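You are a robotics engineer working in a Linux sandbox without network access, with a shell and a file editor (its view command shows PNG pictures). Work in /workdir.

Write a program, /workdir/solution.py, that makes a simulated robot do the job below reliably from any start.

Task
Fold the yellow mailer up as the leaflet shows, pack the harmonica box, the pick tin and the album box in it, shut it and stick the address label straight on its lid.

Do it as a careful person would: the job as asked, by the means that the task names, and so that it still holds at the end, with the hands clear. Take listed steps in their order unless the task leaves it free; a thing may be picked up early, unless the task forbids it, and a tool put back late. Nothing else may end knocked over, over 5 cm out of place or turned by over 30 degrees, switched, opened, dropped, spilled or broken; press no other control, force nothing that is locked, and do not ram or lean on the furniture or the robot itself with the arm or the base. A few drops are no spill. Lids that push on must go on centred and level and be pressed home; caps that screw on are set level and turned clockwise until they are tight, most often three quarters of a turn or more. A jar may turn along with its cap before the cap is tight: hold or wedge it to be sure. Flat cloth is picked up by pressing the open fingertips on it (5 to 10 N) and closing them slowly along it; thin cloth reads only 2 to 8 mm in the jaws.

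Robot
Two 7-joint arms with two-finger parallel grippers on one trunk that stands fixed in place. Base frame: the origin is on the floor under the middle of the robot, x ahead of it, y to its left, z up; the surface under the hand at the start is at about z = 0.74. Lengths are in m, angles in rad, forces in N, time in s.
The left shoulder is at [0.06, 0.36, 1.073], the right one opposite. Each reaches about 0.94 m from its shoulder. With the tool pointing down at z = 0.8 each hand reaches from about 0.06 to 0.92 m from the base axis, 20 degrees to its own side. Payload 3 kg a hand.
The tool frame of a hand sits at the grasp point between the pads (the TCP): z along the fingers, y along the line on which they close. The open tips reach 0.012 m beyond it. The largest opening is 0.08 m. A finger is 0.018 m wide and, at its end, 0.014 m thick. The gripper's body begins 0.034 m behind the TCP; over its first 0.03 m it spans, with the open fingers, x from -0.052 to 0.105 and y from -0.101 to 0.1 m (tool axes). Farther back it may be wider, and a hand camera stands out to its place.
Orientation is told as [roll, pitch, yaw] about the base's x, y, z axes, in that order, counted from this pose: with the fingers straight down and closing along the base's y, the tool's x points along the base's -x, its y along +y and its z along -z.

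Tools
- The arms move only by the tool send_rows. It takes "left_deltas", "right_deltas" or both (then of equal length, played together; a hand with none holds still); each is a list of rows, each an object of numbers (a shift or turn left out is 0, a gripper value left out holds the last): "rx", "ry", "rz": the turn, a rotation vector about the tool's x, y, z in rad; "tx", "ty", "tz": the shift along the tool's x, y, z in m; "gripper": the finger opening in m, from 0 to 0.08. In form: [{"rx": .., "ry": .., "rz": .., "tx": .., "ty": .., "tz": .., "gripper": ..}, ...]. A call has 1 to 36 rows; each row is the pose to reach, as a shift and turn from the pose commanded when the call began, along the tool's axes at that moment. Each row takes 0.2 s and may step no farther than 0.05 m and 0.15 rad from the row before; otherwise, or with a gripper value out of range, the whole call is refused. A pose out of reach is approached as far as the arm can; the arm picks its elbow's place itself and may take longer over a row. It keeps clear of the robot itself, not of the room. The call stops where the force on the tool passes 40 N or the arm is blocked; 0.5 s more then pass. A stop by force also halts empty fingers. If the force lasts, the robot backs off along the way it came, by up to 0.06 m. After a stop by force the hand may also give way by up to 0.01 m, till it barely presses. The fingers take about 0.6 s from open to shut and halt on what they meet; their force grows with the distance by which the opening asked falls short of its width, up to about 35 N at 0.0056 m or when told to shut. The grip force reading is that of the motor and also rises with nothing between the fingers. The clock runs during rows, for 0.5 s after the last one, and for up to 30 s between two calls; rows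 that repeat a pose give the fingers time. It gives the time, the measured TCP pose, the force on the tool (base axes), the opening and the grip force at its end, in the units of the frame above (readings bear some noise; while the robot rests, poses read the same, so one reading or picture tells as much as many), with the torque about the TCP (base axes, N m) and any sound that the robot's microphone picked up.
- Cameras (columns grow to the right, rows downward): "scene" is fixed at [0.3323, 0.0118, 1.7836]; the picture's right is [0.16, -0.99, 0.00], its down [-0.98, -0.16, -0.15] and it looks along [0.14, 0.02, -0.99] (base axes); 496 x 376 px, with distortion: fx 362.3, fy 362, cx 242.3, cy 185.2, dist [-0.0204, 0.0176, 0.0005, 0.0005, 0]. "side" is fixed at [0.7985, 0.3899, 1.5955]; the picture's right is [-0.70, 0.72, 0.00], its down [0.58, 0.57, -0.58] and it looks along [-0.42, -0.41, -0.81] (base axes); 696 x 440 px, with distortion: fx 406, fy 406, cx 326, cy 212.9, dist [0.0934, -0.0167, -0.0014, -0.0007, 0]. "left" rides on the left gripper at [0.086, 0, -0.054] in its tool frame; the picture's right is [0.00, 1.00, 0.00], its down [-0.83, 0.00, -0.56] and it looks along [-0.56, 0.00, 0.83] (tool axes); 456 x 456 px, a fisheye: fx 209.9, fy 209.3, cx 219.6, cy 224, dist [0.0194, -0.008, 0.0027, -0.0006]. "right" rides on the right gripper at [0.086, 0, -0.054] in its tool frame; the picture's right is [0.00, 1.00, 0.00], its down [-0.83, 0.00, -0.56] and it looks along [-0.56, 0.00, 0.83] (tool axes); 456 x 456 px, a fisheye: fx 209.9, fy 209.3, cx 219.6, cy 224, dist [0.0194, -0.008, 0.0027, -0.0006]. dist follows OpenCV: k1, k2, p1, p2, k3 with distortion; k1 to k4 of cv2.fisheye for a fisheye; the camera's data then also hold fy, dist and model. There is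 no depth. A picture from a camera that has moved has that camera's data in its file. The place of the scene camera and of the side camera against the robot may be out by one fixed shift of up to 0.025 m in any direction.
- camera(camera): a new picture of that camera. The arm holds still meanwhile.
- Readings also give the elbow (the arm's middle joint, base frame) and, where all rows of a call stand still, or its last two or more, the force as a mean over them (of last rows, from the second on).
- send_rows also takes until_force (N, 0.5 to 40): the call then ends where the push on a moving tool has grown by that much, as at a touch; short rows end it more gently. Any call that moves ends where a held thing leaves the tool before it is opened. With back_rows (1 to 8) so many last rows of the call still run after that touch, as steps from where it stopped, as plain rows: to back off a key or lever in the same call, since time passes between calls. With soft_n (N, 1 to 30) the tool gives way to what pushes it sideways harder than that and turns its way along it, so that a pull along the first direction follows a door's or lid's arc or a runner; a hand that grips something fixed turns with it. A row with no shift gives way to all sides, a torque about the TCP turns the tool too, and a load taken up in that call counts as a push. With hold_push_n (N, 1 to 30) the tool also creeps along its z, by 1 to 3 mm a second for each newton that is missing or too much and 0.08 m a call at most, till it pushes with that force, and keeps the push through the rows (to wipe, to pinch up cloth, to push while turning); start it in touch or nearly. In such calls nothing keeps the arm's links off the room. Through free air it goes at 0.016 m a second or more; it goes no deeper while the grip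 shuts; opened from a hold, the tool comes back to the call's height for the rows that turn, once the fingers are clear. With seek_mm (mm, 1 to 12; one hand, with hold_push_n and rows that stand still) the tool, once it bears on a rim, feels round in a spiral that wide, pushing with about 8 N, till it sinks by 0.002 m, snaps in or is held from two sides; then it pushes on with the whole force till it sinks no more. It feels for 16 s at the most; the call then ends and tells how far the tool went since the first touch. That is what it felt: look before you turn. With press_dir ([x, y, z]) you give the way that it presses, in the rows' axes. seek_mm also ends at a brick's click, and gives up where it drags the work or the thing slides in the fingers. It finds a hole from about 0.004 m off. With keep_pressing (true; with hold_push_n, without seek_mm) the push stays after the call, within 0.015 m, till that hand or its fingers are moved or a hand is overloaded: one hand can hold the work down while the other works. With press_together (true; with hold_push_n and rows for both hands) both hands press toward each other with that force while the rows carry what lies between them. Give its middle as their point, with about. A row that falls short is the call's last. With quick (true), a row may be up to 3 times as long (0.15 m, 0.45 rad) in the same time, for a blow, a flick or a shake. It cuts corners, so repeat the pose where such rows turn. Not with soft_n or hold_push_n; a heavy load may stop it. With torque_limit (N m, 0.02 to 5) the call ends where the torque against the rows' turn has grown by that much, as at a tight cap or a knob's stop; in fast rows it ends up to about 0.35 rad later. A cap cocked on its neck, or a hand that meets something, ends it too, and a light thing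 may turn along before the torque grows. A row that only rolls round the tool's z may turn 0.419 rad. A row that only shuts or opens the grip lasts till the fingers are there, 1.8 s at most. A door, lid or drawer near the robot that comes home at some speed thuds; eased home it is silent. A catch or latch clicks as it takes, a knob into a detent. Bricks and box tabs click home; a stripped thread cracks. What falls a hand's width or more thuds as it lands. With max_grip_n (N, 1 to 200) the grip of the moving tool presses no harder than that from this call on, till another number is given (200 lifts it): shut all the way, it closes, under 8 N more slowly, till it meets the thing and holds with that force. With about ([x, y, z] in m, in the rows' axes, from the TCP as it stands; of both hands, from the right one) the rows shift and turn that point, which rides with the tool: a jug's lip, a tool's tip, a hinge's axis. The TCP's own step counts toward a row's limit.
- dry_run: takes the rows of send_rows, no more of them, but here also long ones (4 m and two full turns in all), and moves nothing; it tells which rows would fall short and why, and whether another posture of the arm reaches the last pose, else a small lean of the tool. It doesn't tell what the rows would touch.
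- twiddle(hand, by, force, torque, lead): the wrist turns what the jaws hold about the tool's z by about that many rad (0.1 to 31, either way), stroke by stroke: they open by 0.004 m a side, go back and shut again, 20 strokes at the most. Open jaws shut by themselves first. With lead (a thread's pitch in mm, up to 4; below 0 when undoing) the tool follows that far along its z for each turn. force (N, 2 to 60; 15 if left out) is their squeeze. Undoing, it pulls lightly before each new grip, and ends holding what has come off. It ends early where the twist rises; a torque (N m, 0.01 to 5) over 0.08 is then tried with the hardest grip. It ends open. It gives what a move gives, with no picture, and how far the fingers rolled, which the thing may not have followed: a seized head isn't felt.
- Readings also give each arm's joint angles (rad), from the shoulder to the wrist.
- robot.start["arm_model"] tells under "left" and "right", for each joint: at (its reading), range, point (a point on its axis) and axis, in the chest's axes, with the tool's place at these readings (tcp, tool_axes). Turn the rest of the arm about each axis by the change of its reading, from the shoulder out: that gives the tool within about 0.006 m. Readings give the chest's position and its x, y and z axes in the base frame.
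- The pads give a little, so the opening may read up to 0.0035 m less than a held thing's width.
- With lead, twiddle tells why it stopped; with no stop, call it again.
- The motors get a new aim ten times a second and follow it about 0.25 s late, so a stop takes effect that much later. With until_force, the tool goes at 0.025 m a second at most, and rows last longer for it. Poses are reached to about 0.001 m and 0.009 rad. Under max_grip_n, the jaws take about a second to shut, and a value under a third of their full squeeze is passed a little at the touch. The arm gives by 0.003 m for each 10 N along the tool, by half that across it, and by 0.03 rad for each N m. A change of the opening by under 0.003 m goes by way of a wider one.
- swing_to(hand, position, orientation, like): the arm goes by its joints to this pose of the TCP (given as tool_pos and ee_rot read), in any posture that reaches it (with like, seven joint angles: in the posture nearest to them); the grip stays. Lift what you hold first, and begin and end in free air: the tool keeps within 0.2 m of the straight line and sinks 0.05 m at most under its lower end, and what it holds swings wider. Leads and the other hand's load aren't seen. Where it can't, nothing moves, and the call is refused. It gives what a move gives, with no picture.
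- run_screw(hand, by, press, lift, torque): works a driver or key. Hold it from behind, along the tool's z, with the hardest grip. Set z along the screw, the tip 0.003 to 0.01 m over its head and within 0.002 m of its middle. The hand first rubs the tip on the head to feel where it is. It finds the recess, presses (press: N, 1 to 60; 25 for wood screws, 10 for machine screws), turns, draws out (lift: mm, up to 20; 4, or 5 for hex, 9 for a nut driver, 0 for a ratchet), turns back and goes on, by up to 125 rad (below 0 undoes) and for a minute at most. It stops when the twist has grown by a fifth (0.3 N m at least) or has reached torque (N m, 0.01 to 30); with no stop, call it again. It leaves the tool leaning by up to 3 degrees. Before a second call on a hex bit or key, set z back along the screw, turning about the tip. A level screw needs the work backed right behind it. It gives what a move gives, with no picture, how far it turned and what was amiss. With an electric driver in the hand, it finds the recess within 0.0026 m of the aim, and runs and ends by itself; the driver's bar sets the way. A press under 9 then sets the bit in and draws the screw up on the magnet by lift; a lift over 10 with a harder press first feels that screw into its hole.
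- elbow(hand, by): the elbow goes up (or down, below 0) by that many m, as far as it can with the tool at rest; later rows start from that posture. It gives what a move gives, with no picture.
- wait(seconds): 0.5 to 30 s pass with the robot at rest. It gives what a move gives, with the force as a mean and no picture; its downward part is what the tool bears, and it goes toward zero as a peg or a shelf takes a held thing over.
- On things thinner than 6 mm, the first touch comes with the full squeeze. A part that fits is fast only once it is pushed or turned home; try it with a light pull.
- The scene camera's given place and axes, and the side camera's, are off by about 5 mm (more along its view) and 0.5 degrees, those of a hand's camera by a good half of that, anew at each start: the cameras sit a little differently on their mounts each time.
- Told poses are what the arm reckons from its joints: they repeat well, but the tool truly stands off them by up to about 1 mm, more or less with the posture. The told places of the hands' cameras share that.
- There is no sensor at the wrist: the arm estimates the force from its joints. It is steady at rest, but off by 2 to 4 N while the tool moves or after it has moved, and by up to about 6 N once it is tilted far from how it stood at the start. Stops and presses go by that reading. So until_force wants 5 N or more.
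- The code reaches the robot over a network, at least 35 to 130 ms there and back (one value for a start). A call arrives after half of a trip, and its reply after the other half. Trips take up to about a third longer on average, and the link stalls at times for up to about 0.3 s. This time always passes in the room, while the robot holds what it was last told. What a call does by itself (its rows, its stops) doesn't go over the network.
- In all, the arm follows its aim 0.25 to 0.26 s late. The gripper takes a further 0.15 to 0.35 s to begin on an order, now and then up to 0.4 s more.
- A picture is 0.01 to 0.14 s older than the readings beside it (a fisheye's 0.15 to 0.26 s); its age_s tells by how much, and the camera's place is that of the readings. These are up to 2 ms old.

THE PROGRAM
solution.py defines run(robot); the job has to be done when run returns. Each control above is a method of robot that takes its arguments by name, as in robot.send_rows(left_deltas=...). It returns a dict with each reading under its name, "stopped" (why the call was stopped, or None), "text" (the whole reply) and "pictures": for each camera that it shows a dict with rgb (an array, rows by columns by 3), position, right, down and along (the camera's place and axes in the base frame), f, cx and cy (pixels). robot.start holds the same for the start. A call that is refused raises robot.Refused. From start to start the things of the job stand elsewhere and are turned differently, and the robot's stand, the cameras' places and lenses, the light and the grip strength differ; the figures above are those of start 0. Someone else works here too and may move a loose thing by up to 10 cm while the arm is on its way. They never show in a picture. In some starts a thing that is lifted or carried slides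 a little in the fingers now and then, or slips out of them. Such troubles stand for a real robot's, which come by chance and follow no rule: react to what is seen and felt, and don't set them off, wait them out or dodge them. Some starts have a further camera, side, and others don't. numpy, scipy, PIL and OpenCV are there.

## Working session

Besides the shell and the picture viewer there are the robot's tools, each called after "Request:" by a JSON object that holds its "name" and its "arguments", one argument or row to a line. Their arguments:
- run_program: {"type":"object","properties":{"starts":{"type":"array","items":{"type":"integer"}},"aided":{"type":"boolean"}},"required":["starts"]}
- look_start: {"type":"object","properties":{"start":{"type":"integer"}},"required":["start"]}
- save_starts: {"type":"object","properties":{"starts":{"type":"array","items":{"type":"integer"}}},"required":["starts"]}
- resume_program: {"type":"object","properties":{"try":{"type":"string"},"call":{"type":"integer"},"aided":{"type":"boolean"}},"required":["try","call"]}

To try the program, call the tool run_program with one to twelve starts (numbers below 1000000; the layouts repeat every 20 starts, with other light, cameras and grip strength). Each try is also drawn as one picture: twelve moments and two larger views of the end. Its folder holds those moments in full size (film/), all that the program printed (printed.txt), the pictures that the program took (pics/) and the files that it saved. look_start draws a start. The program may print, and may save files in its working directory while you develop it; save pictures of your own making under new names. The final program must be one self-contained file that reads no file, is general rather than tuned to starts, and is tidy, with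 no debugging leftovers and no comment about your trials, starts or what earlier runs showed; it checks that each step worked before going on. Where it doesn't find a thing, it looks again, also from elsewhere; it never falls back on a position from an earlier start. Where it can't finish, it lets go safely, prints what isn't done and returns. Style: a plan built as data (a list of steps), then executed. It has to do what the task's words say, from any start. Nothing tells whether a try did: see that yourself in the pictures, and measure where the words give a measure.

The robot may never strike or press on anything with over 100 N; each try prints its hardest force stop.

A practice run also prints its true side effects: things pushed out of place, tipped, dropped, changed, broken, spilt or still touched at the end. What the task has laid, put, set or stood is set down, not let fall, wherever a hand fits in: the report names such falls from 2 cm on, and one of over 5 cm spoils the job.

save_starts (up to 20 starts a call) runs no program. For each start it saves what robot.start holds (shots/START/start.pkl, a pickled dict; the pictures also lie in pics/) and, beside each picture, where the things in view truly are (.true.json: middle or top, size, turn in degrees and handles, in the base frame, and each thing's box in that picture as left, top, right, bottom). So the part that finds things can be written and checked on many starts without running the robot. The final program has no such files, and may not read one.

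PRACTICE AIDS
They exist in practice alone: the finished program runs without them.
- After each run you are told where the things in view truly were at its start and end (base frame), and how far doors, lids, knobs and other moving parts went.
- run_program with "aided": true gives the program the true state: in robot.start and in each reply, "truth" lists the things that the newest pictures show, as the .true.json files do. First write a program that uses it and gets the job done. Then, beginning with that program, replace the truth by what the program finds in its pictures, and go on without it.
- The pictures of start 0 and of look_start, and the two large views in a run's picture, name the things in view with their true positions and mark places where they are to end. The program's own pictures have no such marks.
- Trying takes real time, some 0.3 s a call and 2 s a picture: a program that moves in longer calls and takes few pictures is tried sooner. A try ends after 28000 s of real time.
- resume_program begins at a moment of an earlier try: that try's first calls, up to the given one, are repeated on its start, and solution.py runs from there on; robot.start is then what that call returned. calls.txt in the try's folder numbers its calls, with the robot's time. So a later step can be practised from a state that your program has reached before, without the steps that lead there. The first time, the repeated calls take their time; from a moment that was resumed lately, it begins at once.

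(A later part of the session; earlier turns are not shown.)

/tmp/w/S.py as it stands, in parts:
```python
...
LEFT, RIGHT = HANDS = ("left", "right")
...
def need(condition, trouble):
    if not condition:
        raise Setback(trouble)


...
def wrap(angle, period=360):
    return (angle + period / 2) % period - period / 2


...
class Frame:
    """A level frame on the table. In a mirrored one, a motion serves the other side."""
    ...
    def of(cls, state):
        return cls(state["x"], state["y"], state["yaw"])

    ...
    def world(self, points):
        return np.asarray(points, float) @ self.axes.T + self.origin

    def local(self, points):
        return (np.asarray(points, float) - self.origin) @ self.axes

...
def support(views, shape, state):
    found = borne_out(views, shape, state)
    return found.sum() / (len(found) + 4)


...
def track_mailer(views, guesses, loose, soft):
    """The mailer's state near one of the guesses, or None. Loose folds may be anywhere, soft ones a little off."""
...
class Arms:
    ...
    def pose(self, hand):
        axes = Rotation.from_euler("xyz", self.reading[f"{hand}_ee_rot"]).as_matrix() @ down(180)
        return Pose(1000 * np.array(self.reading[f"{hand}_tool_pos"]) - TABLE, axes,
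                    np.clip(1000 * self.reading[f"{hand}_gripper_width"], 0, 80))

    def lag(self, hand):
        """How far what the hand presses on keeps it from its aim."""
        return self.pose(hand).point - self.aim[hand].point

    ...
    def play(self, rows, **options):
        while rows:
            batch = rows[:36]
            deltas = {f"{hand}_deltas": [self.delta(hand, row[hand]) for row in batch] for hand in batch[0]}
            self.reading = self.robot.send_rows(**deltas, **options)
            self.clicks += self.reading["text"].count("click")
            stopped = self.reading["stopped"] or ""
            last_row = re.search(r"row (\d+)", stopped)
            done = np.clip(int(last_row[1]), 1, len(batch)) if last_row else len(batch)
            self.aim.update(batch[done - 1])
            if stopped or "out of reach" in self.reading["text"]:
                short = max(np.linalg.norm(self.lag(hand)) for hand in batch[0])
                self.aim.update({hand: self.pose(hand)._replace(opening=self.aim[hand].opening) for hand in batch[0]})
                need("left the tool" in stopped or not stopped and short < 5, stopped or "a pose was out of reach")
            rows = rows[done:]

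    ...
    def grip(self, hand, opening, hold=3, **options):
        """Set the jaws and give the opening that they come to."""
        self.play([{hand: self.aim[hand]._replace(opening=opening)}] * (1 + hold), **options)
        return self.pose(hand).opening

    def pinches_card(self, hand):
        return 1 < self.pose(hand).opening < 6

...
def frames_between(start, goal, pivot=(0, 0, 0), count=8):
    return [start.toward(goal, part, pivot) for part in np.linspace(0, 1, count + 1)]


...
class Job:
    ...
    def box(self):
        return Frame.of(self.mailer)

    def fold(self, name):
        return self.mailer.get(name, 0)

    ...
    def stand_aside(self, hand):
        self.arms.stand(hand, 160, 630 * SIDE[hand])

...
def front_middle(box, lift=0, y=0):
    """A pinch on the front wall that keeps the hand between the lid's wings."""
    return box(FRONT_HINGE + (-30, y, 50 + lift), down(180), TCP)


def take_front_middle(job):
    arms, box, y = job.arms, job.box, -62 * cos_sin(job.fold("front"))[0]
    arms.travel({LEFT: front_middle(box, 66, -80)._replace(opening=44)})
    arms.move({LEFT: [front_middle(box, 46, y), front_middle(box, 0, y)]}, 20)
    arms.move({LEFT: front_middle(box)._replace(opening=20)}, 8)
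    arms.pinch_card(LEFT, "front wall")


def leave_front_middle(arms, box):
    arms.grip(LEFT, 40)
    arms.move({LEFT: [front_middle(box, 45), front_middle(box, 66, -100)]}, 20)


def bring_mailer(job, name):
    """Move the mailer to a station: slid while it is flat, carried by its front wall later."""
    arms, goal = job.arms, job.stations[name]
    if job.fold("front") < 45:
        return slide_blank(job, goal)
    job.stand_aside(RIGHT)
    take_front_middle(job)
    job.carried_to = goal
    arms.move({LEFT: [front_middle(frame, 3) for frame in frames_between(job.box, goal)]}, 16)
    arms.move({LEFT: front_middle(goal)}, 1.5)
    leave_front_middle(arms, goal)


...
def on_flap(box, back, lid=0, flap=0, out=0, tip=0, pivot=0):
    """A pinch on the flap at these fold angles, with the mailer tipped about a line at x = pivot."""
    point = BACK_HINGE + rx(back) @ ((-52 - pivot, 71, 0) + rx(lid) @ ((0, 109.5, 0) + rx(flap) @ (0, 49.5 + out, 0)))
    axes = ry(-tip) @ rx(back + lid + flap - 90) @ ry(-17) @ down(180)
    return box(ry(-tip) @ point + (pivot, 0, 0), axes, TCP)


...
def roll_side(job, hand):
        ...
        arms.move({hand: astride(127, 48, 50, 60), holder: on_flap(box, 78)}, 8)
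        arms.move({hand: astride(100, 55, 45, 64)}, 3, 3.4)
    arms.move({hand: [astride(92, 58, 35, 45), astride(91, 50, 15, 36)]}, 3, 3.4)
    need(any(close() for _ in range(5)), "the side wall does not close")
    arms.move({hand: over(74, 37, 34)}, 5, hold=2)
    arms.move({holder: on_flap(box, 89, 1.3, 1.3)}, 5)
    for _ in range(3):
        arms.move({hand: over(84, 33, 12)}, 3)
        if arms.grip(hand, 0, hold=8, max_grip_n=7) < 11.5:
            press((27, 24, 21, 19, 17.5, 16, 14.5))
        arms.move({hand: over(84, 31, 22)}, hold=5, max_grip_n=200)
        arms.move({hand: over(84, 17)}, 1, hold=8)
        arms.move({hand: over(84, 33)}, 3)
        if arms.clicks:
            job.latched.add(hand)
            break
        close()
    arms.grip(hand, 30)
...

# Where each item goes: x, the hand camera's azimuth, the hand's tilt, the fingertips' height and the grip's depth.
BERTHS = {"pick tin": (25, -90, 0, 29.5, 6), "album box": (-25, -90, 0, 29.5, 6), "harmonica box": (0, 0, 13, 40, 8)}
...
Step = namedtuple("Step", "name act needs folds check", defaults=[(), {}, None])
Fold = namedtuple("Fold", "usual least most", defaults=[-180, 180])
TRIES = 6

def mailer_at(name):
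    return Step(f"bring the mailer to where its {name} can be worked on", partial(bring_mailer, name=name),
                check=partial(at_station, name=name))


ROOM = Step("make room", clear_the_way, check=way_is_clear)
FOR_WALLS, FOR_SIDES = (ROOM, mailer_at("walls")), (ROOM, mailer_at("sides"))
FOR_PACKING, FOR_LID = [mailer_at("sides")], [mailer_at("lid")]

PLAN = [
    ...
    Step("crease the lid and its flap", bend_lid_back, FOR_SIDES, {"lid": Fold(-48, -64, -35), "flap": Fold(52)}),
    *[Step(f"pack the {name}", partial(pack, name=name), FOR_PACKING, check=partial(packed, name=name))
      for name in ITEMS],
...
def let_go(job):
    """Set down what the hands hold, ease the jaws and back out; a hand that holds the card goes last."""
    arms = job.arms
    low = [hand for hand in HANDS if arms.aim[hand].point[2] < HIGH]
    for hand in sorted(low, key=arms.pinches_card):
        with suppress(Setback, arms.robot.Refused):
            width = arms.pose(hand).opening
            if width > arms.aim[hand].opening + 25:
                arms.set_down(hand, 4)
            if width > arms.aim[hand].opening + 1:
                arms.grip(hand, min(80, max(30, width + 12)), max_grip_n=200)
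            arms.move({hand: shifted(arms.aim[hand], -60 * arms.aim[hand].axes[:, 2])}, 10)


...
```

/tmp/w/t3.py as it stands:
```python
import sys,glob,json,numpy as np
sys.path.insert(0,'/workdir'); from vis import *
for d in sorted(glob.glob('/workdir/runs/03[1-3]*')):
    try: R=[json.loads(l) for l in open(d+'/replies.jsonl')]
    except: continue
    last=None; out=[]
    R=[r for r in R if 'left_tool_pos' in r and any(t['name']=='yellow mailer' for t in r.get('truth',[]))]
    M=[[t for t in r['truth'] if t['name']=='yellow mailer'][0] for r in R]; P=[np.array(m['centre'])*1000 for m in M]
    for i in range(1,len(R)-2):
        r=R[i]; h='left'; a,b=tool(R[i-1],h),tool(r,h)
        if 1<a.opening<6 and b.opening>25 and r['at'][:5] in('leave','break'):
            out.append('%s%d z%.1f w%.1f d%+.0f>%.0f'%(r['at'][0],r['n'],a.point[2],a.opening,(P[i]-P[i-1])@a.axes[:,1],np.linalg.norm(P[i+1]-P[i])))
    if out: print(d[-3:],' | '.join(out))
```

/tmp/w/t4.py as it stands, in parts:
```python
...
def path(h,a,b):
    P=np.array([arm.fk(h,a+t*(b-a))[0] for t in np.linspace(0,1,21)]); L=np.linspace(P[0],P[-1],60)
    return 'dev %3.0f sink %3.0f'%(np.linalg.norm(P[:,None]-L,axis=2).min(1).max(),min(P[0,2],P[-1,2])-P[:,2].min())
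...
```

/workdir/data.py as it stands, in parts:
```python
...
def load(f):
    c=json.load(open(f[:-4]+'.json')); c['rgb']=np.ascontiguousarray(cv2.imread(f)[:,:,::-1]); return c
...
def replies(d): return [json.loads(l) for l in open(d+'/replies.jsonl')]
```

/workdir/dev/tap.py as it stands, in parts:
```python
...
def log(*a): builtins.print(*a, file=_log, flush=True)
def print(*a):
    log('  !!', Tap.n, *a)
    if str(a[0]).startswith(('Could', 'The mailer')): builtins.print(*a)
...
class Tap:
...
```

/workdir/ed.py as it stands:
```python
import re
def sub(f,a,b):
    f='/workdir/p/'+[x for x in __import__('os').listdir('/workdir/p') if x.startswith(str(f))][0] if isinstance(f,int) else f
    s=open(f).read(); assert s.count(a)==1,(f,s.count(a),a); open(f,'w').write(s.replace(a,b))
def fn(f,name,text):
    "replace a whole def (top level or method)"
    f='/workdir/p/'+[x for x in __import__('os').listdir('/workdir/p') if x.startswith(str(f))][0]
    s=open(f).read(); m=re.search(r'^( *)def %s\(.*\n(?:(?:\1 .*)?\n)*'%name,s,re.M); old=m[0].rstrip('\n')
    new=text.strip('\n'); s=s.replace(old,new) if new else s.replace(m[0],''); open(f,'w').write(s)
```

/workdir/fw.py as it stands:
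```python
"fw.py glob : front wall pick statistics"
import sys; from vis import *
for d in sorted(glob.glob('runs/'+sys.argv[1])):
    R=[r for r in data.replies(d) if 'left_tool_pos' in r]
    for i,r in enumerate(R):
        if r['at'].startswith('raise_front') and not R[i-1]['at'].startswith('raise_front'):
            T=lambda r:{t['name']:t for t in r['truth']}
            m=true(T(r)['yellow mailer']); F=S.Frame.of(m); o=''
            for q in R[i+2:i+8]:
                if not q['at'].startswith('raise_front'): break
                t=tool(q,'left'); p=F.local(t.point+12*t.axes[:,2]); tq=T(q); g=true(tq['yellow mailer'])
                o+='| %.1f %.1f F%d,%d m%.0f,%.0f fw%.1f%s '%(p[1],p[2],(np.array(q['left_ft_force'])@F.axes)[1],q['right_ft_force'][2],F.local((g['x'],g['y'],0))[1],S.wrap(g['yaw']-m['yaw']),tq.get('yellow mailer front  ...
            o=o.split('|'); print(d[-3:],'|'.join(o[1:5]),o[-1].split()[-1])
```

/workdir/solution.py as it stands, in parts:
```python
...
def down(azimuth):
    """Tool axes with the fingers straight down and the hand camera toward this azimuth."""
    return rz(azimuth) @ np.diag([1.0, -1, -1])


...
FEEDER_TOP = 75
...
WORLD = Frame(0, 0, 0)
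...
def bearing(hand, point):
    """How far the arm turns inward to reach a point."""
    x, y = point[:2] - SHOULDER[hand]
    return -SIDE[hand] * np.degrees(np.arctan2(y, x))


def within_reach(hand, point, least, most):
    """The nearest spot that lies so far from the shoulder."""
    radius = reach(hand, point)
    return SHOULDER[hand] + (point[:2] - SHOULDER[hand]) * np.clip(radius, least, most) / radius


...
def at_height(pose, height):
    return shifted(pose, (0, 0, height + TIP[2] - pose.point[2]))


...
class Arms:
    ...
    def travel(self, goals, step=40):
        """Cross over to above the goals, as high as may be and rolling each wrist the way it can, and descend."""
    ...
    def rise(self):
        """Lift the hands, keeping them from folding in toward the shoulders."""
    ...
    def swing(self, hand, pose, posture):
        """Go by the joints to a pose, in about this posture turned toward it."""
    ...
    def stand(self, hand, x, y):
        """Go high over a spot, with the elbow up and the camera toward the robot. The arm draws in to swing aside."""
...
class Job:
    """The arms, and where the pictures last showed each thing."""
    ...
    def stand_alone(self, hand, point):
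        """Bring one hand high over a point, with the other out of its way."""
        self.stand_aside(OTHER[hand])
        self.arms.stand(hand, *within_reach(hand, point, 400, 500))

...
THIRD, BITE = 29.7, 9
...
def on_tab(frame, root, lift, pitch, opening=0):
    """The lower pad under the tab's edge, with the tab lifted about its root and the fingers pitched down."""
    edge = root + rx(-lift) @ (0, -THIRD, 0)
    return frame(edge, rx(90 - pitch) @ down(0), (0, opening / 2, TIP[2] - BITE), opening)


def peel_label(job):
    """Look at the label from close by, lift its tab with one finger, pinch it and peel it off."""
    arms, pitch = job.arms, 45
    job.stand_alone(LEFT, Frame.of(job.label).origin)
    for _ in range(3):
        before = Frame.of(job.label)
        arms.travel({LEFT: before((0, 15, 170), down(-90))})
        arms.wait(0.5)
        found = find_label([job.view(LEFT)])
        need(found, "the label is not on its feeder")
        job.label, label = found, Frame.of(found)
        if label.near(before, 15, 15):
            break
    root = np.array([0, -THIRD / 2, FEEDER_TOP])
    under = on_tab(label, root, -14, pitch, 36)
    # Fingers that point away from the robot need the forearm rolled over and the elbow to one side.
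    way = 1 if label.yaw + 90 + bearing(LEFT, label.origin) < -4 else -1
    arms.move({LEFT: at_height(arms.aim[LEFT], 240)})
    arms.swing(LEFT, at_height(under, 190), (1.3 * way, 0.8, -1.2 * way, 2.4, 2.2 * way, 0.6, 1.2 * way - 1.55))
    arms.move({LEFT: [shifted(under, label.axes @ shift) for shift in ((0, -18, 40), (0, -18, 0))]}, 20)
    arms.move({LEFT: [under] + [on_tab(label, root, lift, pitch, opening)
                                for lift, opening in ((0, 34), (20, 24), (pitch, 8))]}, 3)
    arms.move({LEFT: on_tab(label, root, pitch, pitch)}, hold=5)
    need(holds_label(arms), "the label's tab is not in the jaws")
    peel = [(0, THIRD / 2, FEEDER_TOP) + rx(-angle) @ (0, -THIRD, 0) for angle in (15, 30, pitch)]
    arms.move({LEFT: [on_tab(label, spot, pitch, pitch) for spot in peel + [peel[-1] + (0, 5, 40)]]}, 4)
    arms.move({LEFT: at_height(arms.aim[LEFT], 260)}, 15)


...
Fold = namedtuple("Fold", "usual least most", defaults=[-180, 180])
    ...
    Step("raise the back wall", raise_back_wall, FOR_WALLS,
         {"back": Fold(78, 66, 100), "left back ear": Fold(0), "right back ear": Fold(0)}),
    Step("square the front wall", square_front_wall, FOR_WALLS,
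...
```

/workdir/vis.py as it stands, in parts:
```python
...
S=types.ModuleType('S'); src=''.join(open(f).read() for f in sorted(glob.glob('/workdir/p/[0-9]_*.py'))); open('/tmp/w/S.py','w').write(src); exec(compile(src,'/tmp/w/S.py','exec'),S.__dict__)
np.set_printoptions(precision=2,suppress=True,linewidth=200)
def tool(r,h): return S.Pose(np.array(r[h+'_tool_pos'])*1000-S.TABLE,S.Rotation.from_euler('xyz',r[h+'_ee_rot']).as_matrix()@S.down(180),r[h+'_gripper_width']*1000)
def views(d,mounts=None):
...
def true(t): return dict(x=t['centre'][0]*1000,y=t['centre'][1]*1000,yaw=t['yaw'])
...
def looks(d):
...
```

```bash
cd /workdir; cat > /tmp/w/t5.py <<'E'
import sys; sys.path.insert(0,'/workdir')
from vis import *
for d in sorted(glob.glob('runs/035*')):
    R=[r for r in data.replies(d) if 'left_tool_pos' in r]; o=''
    for i,r in enumerate(R):
        if r['at']=='raise_side:1156':
            h=max(S.HANDS,key=lambda h:r[h+'_tool_pos'][2]); M=lambda r:true([t for t in r['truth'] if t['name']=='yellow mailer'][0]); F=S.Frame.of(M(R[i-4])); g=M(r)
            o+=' | %s z%.1f Fz%.0f/%.0f d%s'%(h[0],tool(r,h).point[2],r[h+'_ft_force'][2],R[i-4][h+'_ft_force'][2],np.round(F.local((g['x'],g['y'],0))[:2]))
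    print(d[-3:],o)
E
python3 /tmp/w/t5.py; python3 -c "
import sys; sys.path.insert(0,'/workdir')
from vis import *
print(S.on_flap(S.WORLD,82,1,1).point)"; sed -i 's/03\[1-3\]/035/' /tmp/w/t3.py; python3 /tmp/w/t3.py | grep -oE "d[+-][0-9]+>[0-9]+" | sort | uniq -c | paste -sd' '; python3 fw.py '035*' | cut -d'|' -f2- | cut -c1-150
```

```text
300  | r z230.5 Fz1/-0 d[0. 6.] | l z230.3 Fz2/-1 d[-1.  1.]
301  | r z230.1 Fz1/1 d[1. 4.] | l z230.4 Fz2/0 d[-1.  1.]
303  | r z230.4 Fz0/-0 d[1. 6.] | l z230.2 Fz1/-0 d[-1.  0.]
305  | r z230.2 Fz-1/-0 d[1. 4.] | l z230.3 Fz2/0 d[-1.  0.]
306  | r z237.1 Fz12/-2 d[  5. -40.] | r z229.7 Fz-2/-2 d[1. 4.]
308  | r z230.6 Fz3/-1 d[1. 6.] | l z230.3 Fz4/1 d[-1.  0.]
309  | r z230.6 Fz0/-2 d[1. 6.] | l z233.4 Fz8/-1 d[0. 7.] | l z234.5 Fz6/-0 d[ 1. -0.]
310  | r z230.6 Fz3/1 d[1. 6.] | l z230.3 Fz1/-0 d[-2. -2.]
315  | r z230.2 Fz-0/1 d[1. 6.] | l z230.7 Fz1/2 d[-1.  1.]
316  | r z230.1 Fz-1/-2 d[1. 5.] | l z230.4 Fz2/3 d[-2. -1.]
317  | r z230.7 Fz1/-0 d[1. 7.] | l z230.6 Fz0/1 d[-2.  1.]
318  | r z230.8 Fz2/-1 d[1. 6.] | l z230.0 Fz5/2 d[-2.  3.]
[-52.    84.9  229.72]
     34 d+0>0       6 d+1>0      14 d-0>0       3 d-1>0
 -137.4 0.7 F-6,16 m-0,0 fw-0.0 | -136.5 5.4 F-6,16 m-0,-1 fw5.2 | -136.3 5.6 F-9,16 m-0,-1 fw5.4  fw128.6
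 -138.1 1.1 F-8,16 m0,0 fw-0.0 | -137.5 5.8 F-8,16 m0,0 fw5.6 | -136.7 5.8 F-9,16 m0,0 fw5.7  fw129.4
 -137.9 0.5 F-8,15 m0,0 fw-0.0 | -137.5 5.0 F-8,15 m0,0 fw5.6 | -136.6 5.2 F-8,13 m0,1 fw5.8  fw128.9
 -138.1 0.5 F-8,16 m0,0 fw0.1 | -137.5 5.7 F-8,16 m0,0 fw5.1 | -136.9 5.5 F-7,16 m0,0 fw5.2  fw129.7
 -137.8 0.6 F-10,17 m0,0 fw-0.0 | -137.3 5.8 F-8,15 m0,0 fw5.7 | -136.7 5.5 F-5,16 m0,0 fw5.7  fw129.8
 -138.1 0.6 F-9,16 m0,0 fw-0.0 | -137.7 5.7 F-7,16 m0,0 fw5.8 | -136.6 5.7 F-8,15 m0,0 fw5.8  fw128.7
 -137.8 0.9 F-7,16 m0,0 fw-0.0 | -137.2 5.3 F-7,15 m0,-1 fw5.2 | -136.9 5.5 F-7,18 m0,0 fw4.7  fw128.1
 -137.8 1.0 F-8,21 m-0,0 fw-0.0 | -137.5 5.9 F-5,20 m-0,0 fw5.2 | -137.1 5.4 F-9,20 m-0,0 fw3.8  fw128.5
 -137.1 0.8 F-6,16 m0,-1 fw-0.0 | -137.0 5.8 F-8,16 m0,-1 fw5.5 | -135.9 6.4 F-9,15 m0,0 fw5.5  fw129.3
 -138.1 0.8 F-8,18 m0,0 fw-0.0 | -137.3 5.8 F-9,17 m0,0 fw6.3 | -136.9 5.5 F-8,16 m0,0 fw6.3  fw129.6
 -137.8 1.1 F-12,20 m0,0 fw-0.0 | -137.5 5.9 F-7,20 m0,0 fw5.0 | -137.7 6.0 F-12,20 m0,0 fw3.5  fw5.6STOP
 -137.8 0.8 F-12,20 m0,0 fw5.1 | -136.4 6.0 F-8,20 m0,0 fw12.0 | -136.5 6.4 F-10,20 m0,0 fw13.6  fw132.1
 -138.6 0.7 F-10,17 m-0,0 fw-0.0 | -137.8 5.5 F-7,17 m-0,-1 fw5.4 | -137.2 5.7 F-8,17 m-0,0 fw5.2  fw129.1
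```

```bash
cd /workdir; cat > /tmp/w/e.py <<'E'
import sys; sys.path.insert(0,'/workdir')
from ed import *
sub(3,'''            stopped = self.reading["stopped"] or ""
''','''            stopped = self.reading["stopped"] or ""
''')
sub(3,'''                need("left the tool" in stopped or not stopped and short < 5, stopped or "a pose was out of reach")
''','''                gripping = any(f"({hand} hand)" in stopped and self.aim[hand].opening == 0 for hand in HANDS)
                harmless = "left the tool" in stopped and not gripping if stopped else short < 5
                need(harmless, stopped or "a pose was out of reach")
''')
sub(6,'''8, 4.6)
''','''8, 4.6)
    need(arms.pinches_card(holder) and arms.lag(holder)[2] < 3, "the flap has slid in the jaws")
''')
sub(6,'''        if arms.grip(hand, 0, hold=8, max_grip_n=7) < 11.5:
''','''        width = arms.grip(hand, 0, hold=8, max_grip_n=7)
        need(width > 7, "the side wall is not in the jaws")
        if width < 11.5:
''')
fn(6,'bring_mailer','''def carry_mailer(job, goal):
    arms = job.arms
    job.stand_aside(RIGHT)
    take_front_middle(job)
    job.carried_to = goal
    arms.move({LEFT: [front_middle(frame, 3) for frame in frames_between(job.box, goal)]}, 16)
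    arms.move({LEFT: front_middle(goal)}, 1.5)
    leave_front_middle(arms, goal)


def bring_mailer(job, name):
    """Move the mailer to a station: slid while it is flat, carried by its front wall later."""
    move = slide_blank if job.fold("front") < 45 else carry_mailer
    move(job, job.stations[name])
''')
sub(7,'''# Where each item goes''','''def hand_fits(job, name):
    """Whether the hand can come down on an item without meeting the mailer."""
    x, y, _ = job.box.local(Frame.of(job.items[name]).origin)
    return abs(x) > 205 or not -180 < y < 310


def draw_mailer_away(job, name):
    x, y, _ = job.box.local(Frame.of(job.items[name]).origin)
    shift = min((x - np.copysign(220, x), 0, 0), (0, y + 195, 0), (0, y - 325, 0), key=np.linalg.norm)
    carry_mailer(job, Frame(*job.box.world(shift)[:2], job.box.yaw))


# Where each item goes''')
sub(9,'''ROOM = Step(''','''def room_for(name):
    return Step(f"make room to reach the {name}", partial(draw_mailer_away, name=name),
                check=partial(hand_fits, name=name))


ROOM = Step(''')
sub(9,'FOR_PACKING, FOR_LID = [mailer_at("sides")], [mailer_at("lid")]\n','')
sub(9,'FOR_WALLS, FOR_SIDES = (ROOM, mailer_at("walls")), (ROOM, mailer_at("sides"))','FOR_WALLS, FOR_SIDES, FOR_LID = [ROOM, mailer_at("walls")], [ROOM, mailer_at("sides")], [mailer_at("lid")]')
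sub(9,'FOR_PACKING, check','[room_for(name)], check')
sub(9,'TRIES = 6','TRIES = 8')
E
python3 /tmp/w/e.py; python3 - <<'E'
import sys; sys.path.insert(0,'/workdir')
from vis import *
o=[]
for d in sorted(glob.glob('runs/035*')):
    for r in data.replies(d):
        if r['at']=='roll_side:1200': o.append('%s:%.1f%s'%(d[-2:],r[min(S.HANDS,key=lambda h:r[h+'_tool_pos'][2])+'_gripper_width']*1000,' '+r['stopped'][:45] if r['stopped'] else ''))
print(*o)
E
grep -H "left the tool" runs/03[35]*/log.txt | cut -c5-120
```

```text
00:9.0 stopped in row 3 (left hand): the held thing  00:9.0 00:9.5 01:9.0 stopped in row 3 (left hand): the held thing  01:9.1 01:9.5 03:9.0 03:9.5 05:8.8 05:9.5 06:3.9 06:3.1 06:3.9 08:8.9 08:9.2 08:9.2 09:9.0 09:2.9 09:2.9 09:2.9 stopped in row 3 (right hand): the held thing 09:3.2 09:11.2 09:13.0 09:9.4 10:9.0 10:9.3 15:8.8 15:9.0 15:9.6 16:9.1 16:9.9 16:9.1 17:8.9 17:9.2 17:9.6 18:9.1 18:9.5
/033_start212/log.txt:    310 close:1159 F 3 1 stopped in row 18 (right hand): the held thing left the tool; the com
/035_start300/log.txt:    245 roll_side:1200 F 1 1 stopped in row 3 (left hand): the held thing left the tool; the c
/035_start301/log.txt:    240 roll_side:1200 F 1 1 stopped in row 3 (left hand): the held thing left the tool; the c
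/035_start303/log.txt:    263 close:1174 F 1 0 stopped in row 18 (right hand): the held thing left the tool; the com
/035_start305/log.txt:    343 pack:1395 F 2 1 stopped in row 5 (right hand): the held thing left the tool; the comma
/035_start309/log.txt:    296 roll_side:1200 F 2 2 stopped in row 3 (right hand): the held thing left the tool; the 
/035_start310/log.txt:    260 close:1174 F 1 3 stopped in row 17 (right hand): the held thing left the tool; the com
/035_start316/log.txt:    270 close:1174 F 1 2 stopped in row 17 (right hand): the held thing left the tool; the com
/035_start316/log.txt:    275 roll_side:1199 F 0 2 stopped in row 8 (right hand): the held thing left the tool; the 
/035_start316/log.txt:    286 close:1174 F 1 0 stopped in row 15 (right hand): the held thing left the tool; the com
/035_start316/log.txt:    392 pack:1397 F 0 2 stopped in row 11 (left hand): the held thing left the tool; the comma
/035_start318/log.txt:    274 close:1174 F 1 0 stopped in row 19 (right hand): the held thing left the tool; the com
```

```bash
cd /workdir; cat > /tmp/w/e.py <<'E'
import sys; sys.path.insert(0,'/workdir')
from ed import *
sub(3,'''                gripping = any(f"({hand} hand)" in stopped and self.aim[hand].opening == 0 for hand in HANDS)
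                harmless = "left the tool" in stopped and not gripping if stopped else short < 5
''','''                emptied = any(f"({hand} hand)" in stopped and self.pose(hand).opening < 1 for hand in HANDS)
                harmless = ("left the tool" in stopped and not emptied) if stopped else short < 5
''')
sub(9,'arms.grip(hand, min(80, max(30, width + 12)), max_grip_n=200)','arms.grip(hand, min(80, max(30, width + 12)))')
sub(9,'-60 * arms.aim[hand].axes[:, 2])}, 10)','-60 * arms.aim[hand].axes[:, 2])}, 10, max_grip_n=200)')
E
python3 /tmp/w/e.py; cat > /tmp/w/t6.py <<'E'
import sys; sys.path.insert(0,'/workdir')
from vis import *
sh=lambda n:''.join(w[0] for w in n.split()) if ' ' in n else n
for d in sys.argv[1:]:
    o=[]
    for n,l in looks('runs/035_start'+d).items():
        if 'left back ear' not in l['soft'] or 'lid' in l['soft'] or 'lid' in l['hoped']: continue
        V=l['views']()[:2]; b=l['before']; t=l['true']; p=l['place'] or (b['x'],b['y'],b['yaw'])
        for s in S.HANDS:
            if t[s+' top']>80 and s+' top' not in l['hoped']: b={**b,**{s+k:90 for k in(' outer',' top',' inner')}}; l['soft']=[k for k in l['soft'] if k not in (s+' outer',s+' top',s+' inner')]
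        f=S.track_mailer(V,[{**b,**l['hoped'],**dict(zip(('x','y','yaw'),p))},b],l['hoped'],l['soft']+['lid','flap'])
        e=' '.join('%s%+.0f'%(sh(k),S.wrap(f.get(k,0)-v)) for k,v in t.items() if k in('x','y','yaw','back','lid','flap') and abs(S.wrap(f.get(k,0)-v))>(1.6 if k in('x','y','yaw') else 2.5)) if f else 'LOST'
        o.append('%d: %.2f %s'%(n,S.support(V,S.MAILER,f or t),e))
    print(d,' | '.join(o))
E
python3 /tmp/w/t6.py 306 309 & python3 /tmp/w/t6.py 300 310 317; wait;  cut -c1-420 /tmp/w/tl.txt
```

```text
306 187: 0.94  | 204: 0.97  | 225: 0.96  | 246: 0.95  | 330: 0.90  | 347: 0.93 lid-3 | 380: 0.94  | 408: 0.94  | 436: 0.95  | 464: 0.95  | 481: 0.94  | 509: 0.95 
309 151: 0.93  | 168: 0.96  | 189: 0.96  | 210: 0.94  | 249: 0.94  | 319: 0.91  | 354: 0.92  | 390: 0.91  | 406: 0.88  | 422: 0.88 
300 167: 0.94  | 184: 0.97  | 205: 0.96  | 226: 0.96  | 263: 0.95  | 295: 0.91  | 311: 0.89  | 327: 0.91 lid-3
310 149: 0.93  | 166: 0.97  | 187: 0.96  | 208: 0.96  | 246: 0.95  | 281: 0.92  | 297: 0.88  | 313: 0.90 lid-3
317 170: 0.96 y-2 | 187: 0.95  | 208: 0.96  | 229: 0.95 x+2 | 278: 0.92  | 310: 0.89  | 326: 0.89 y-2 | 342: 0.91 
032_start100 156: 0.95 lbe+5 | 265: 0.93 lt-33 li+39
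032_start101 191: 0.95 x+2 | 250: 0.93 y-2 lt-8 lfe+4 | 273: 0.91 lt-16 li+17 | 297: 0.91 lt-15 li+17 | 320: 0.90 lt-18 li+43
032_start105 256: 0.94 lt-5 lfe+4 | 279: 0.91 lt-14 li+17 | 303: 0.90 lt-38 li+46 | 327: 0.93 lt-39 li+41 lfe+4
032_start110 280: 0.94 lt-8 li+4 | 304: 0.92 lt-24 li+26 | 328: 0.91 lt-19 li+21 | 352: 0.91 lt-19 li+23
032_start114 251: 0.94 lt-34 li+40 lbe-5 | 282: 0.78 front+5 ro-40 rt+21 ri-13 | 297: 0.75 ro+12 | 320: 0.89 rt+7 ri-9 | 359: 0.88 rt+7 ri-9 | 399: 0.88 rt+8 ri-10
032_start119 271: 0.94 lt-5 | 294: 0.92 lt-14 li+11 | 317: 0.92 lt-19 li+17 | 340: 0.92 lt-19 li+17
```

```bash
cd /workdir; cat > /tmp/w/e.py <<'E'
import sys; sys.path.insert(0,'/workdir')
from ed import *
sub(9,'{"back": Fold(78, 66, 100), "left back ear": Fold(0), "right back ear": Fold(0)}','{"back": Fold(78, 66, 100), **dict.fromkeys(("lid", "flap", "left back ear", "right back ear"), Fold(0))}')
sub(8,'''    arms.move({LEFT: at_height(arms.aim[LEFT], 260)}, 15)
''','''    lifted = at_height(arms.aim[LEFT], 200)
    arms.move({LEFT: [lifted, lifted._replace(point=np.r_[within_reach(LEFT, lifted.point, 560, 760), 272])]}, 15)
''')
E
python3 /tmp/w/e.py; python3 - <<'E' > /tmp/w/labels.py
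import pickle
seen=pickle.load(open('/tmp/w/seen.pkl','rb')); print('LABELS=',[tuple(round(seen[L][2][k]) for k in('x','y','yaw')) for L in range(20)])
E
cat /tmp/w/labels.py; cat > /tmp/w/probe.py <<'E'

def run(robot):
    robot = Tap(robot); job = Job(robot); arms = job.arms; Q = lambda: np.array(arms.reading['left_joint angles'])
    rng = np.random.default_rng(1)
    cases = [(l, 560) for l in LABELS] + [((rng.uniform(490, 620), rng.uniform(200, 430), rng.uniform(-120, -58)), 560) for _ in range(14)] + [((527, 345, -90), 0), ((500, 330, -90), 0), ((510, 380, -80), 0)]
    arms.rise()
    for l, least in cases:
        o = '%d %d %d %d: ' % (*l, least); label = Frame(*l); stage = 'in'
        try:
            job.stand_alone(LEFT, label.origin)
            arms.travel({LEFT: label((0, 15, 240), down(-90))})
            under = on_tab(label, np.array([0, -THIRD / 2, FEEDER_TOP]), -14, 45, 36)
            way = 1 if label.yaw + 90 + bearing(LEFT, label.origin) < -4 else -1
            arms.swing(LEFT, at_height(under, 190), (1.3 * way, 0.8, -1.2 * way, 2.4, 2.2 * way, 0.6, 1.2 * way - 1.55))
            o += 'way %d %d ' % (way, np.sign(Q()[4])); stage = 'rows'
            lifted = at_height(under, 200)
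            arms.move({LEFT: [at_height(under, 140), lifted, lifted._replace(point=np.r_[within_reach(LEFT, lifted.point, least, 760), 272])]}, 20)
            stage = 'out %s' % Q(); t = arms.reading['time_s']
            arms.stand(LEFT, 450, 63); o += 'ok %.0fs' % (arms.reading['time_s'] - t)
        except Exception as e:
            o += 'FAIL %s %s' % (stage, str(e)[:40])
            p = arms.aim[LEFT]
            for name, f in (('upright', lambda: arms.swing(LEFT, WORLD((*p.point[:2], 260), down(180)), (0, -0.35, 0, 2.45, 0, 1.05, 0))),
                            ('outward', lambda: arms.move({LEFT: p._replace(point=np.r_[within_reach(LEFT, p.point, 600, 760), 272])}, 20)),
                            ('rows', lambda: arms.move({LEFT: WORLD((560, 250, 260), down(180))}, 20))):
                try: f(); arms.stand(LEFT, 450, 63); o += ' %s works' % name; break
                except Exception as e: o += ' %s no' % name
        log(o)
E
cat p/[0-9]_*.py dev/tap.py /tmp/w/labels.py /tmp/w/probe.py > solution.py
```

```text
LABELS= [(527, 346, -89), (635, 344, -70), (541, 223, -87), (693, 310, -101), (587, 275, -105), (684, 321, -66), (599, 300, -66), (594, 295, -113), (646, 380, -63), (638, 313, -70), (674, 130, -82), (663, 320, -103), (603, 349, -101), (661, 279, -90), (701, 292, -78), (692, 288, -80), (673, 338, -64), (602, 266, -59), (578, 394, -90), (527, 345, -90)]
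```

Request:
{"name": "resume_program", "arguments": {
  "try": "035_start303",
  "call": 1,
  "aided": true
}}

```text
start 303: the program ran to its end; ended at 624 s after 189 calls; force stops 0; side effects: none; picture: runs/036_start303/film.png
truly, at the start (base frame, m): yellow mailer middle [0.516, -0.026, 0.742], turned -126.0 degrees; harmonica box middle [0.535, -0.255, 0.75], turned -48.0 degrees; yellow mailer inside top [0.519, -0.028, 0.743], turned -126.0 degrees; pick tin middle [0.701, -0.116, 0.751], turned -154.0 degrees; album box middle [0.653, -0.228, 0.751], turned 143.0 degrees; address label middle [0.692, 0.309, 0.815], turned -102.0 degrees; label feeder middle [0.731, 0.301, 0.777], turned -102.0 degrees; yellow mailer left inner wall middle [0.633, 0.137, 0.741], turned to -0.0 degrees (shut 90.0, open 0.0); yellow mailer left wall top middle [0.611, 0.106, 0.741], turned to -0.0 degrees (shut 90.0, open 0.0); yellow mailer left outer wall middle [0.588, 0.075, 0.742], turned to -0.0 degrees (shut 90.0, open 0.0); yellow mailer left front ear middle [0.506, 0.116, 0.741], turned to -0.0 degrees (shut 90.0, open 0.0); yellow mailer right lid wing middle [0.604, -0.216, 0.741], turned to 0.0 degrees (shut 90.0, open 0.0); yellow mailer right back ear middle [0.525, -0.168, 0.741], turned to 0.0 degrees (shut 90.0, open 0.0); yellow mailer left back ear middle [0.654, 0.011, 0.741], turned to 0.0 degrees (shut 90.0, open 0.0); yellow mailer right inner wall middle [0.399, -0.189, 0.741], turned to 0.0 degrees (shut 90.0, open 0.0); yellow mailer right wall top middle [0.421, -0.158, 0.741], turned to -0.0 degrees (shut 90.0, open 0.0)
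truly, at the end (base frame, m): yellow mailer middle [0.516, -0.026, 0.742], turned -126.0 degrees; harmonica box middle [0.535, -0.255, 0.75], turned -48.0 degrees; yellow mailer inside top [0.519, -0.028, 0.743], turned -126.0 degrees; pick tin middle [0.701, -0.116, 0.751], turned -154.0 degrees; album box middle [0.653, -0.228, 0.751], turned 143.0 degrees; address label middle [0.692, 0.309, 0.815], turned -102.0 degrees; yellow mailer front wall middle [0.441, 0.027, 0.741], turned to 0.0 degrees (shut 90.0, open 0.0); yellow mailer left front ear middle [0.506, 0.116, 0.741], turned to -0.0 degrees (shut 90.0, open 0.0); yellow mailer left outer wall middle [0.588, 0.075, 0.742], turned to -0.0 degrees (shut 90.0, open 0.0); yellow mailer right front ear middle [0.378, -0.063, 0.741], turned to -0.0 degrees (shut 90.0, open 0.0); yellow mailer left wall top middle [0.611, 0.106, 0.741], turned to -0.0 degrees (shut 90.0, open 0.0); yellow mailer right outer wall middle [0.444, -0.127, 0.741], turned to -0.0 degrees (shut 90.0, open 0.0); yellow mailer left inner wall middle [0.633, 0.137, 0.741], turned to -0.0 degrees (shut 90.0, open 0.0); yellow mailer back wall middle [0.591, -0.08, 0.741], turned to -0.0 degrees (shut 90.0, open 0.0); yellow mailer left back ear middle [0.654, 0.011, 0.741], turned to 0.0 degrees (shut 90.0, open 0.0); yellow mailer right wall top middle [0.421, -0.158, 0.741], turned to -0.0 degrees (shut 90.0, open 0.0)
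truly, parts that move: yellow mailer left inner wall turns from 90 (shut) to 0 (open) degrees: -0 at the start, -0 to -0 on the way, -0 at the end; yellow mailer left wall top turns from 90 (shut) to 0 (open) degrees: -0 at the start, -0 to -0 on the way, -0 at the end; yellow mailer left outer wall turns from 90 (shut) to 0 (open) degrees: -0 at the start, -0 to -0 on the way, -0 at the end; yellow mailer left front ear turns from 90 (shut) to 0 (open) degrees: -0 at the start, -0 to -0 on the way, -0 at the end; yellow mailer right lid wing turns from 90 (shut) to 0 (open) degrees: 0 at the start, 0 to 0 on the way, 0 at the end; yellow mailer right back ear turns from 90 (shut) to 0 (open) degrees: 0 at the start, 0 to 0 on the way, 0 at the end; yellow mailer left back ear turns from 90 (shut) to 0 (open) degrees: 0 at the start, 0 to 0 on the way, 0 at the end; yellow mailer right inner wall turns from 90 (shut) to 0 (open) degrees: 0 at the start, 0 to 0 on the way, 0 at the end
```

```bash
cd /workdir; cut -c1-200 runs/036*/log.txt | paste -sd'|' | fold -w 200
```

```text
527 346 -89 560: way -1 -1 ok 6s|635 344 -70 560: way -1 -1 ok 6s|541 223 -87 560: way -1 -1 ok 6s|693 310 -101 560: way 1 1 ok 4s|587 275 -105 560: way 1 1 ok 4s|684 321 -66 560: way -1 -1 ok 6s|599 
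300 -66 560: way -1 -1 ok 5s|594 295 -113 560: way 1 1 ok 4s|646 380 -63 560: way -1 -1 ok 6s|638 313 -70 560: way -1 -1 ok 6s|674 130 -82 560: way -1 -1 ok 6s|663 320 -103 560: way 1 1 ok 4s|603 349 
-101 560: way 1 1 ok 4s|661 279 -90 560: way -1 -1 ok 6s|701 292 -78 560: way -1 -1 ok 6s|692 288 -80 560: way -1 -1 ok 6s|673 338 -64 560: way -1 -1 ok 6s|602 266 -59 560: way -1 -1 ok 5s|578 394 -90
 560: way -1 -1 ok 6s|527 345 -90 560: way -1 -1 ok 6s|556 418 -111 560: way 1 1 ok 4s|613 271 -93 560: way -1 -1 ok 6s|597 294 -85 560: way -1 -1 ok 6s|493 373 -86 560: way -1 -1 ok 6s|532 381 -101 5
60: way 1 1 ok 5s|548 230 -95 560: way -1 -1 ok 6s|516 260 -73 560: way -1 -1 ok 6s|526 311 -59 560: way -1 -1 ok 5s|615 366 -86 560: way -1 -1 ok 6s|525 236 -59 560: way -1 -1 ok 5s|557 226 -81 560: 
way -1 -1 ok 6s|590 340 -63 560: way -1 -1 ok 5s|495 321 -91 560: way -1 -1 ok 6s|498 347 -67 560: FAIL in it found no way there; nothing moved upright works|527 345 -90 0: way -1 -1 ok 6s|500 330 -90
 0: way -1 -1 ok 6s|510 380 -80 0: way -1 -1 ok 6s
```

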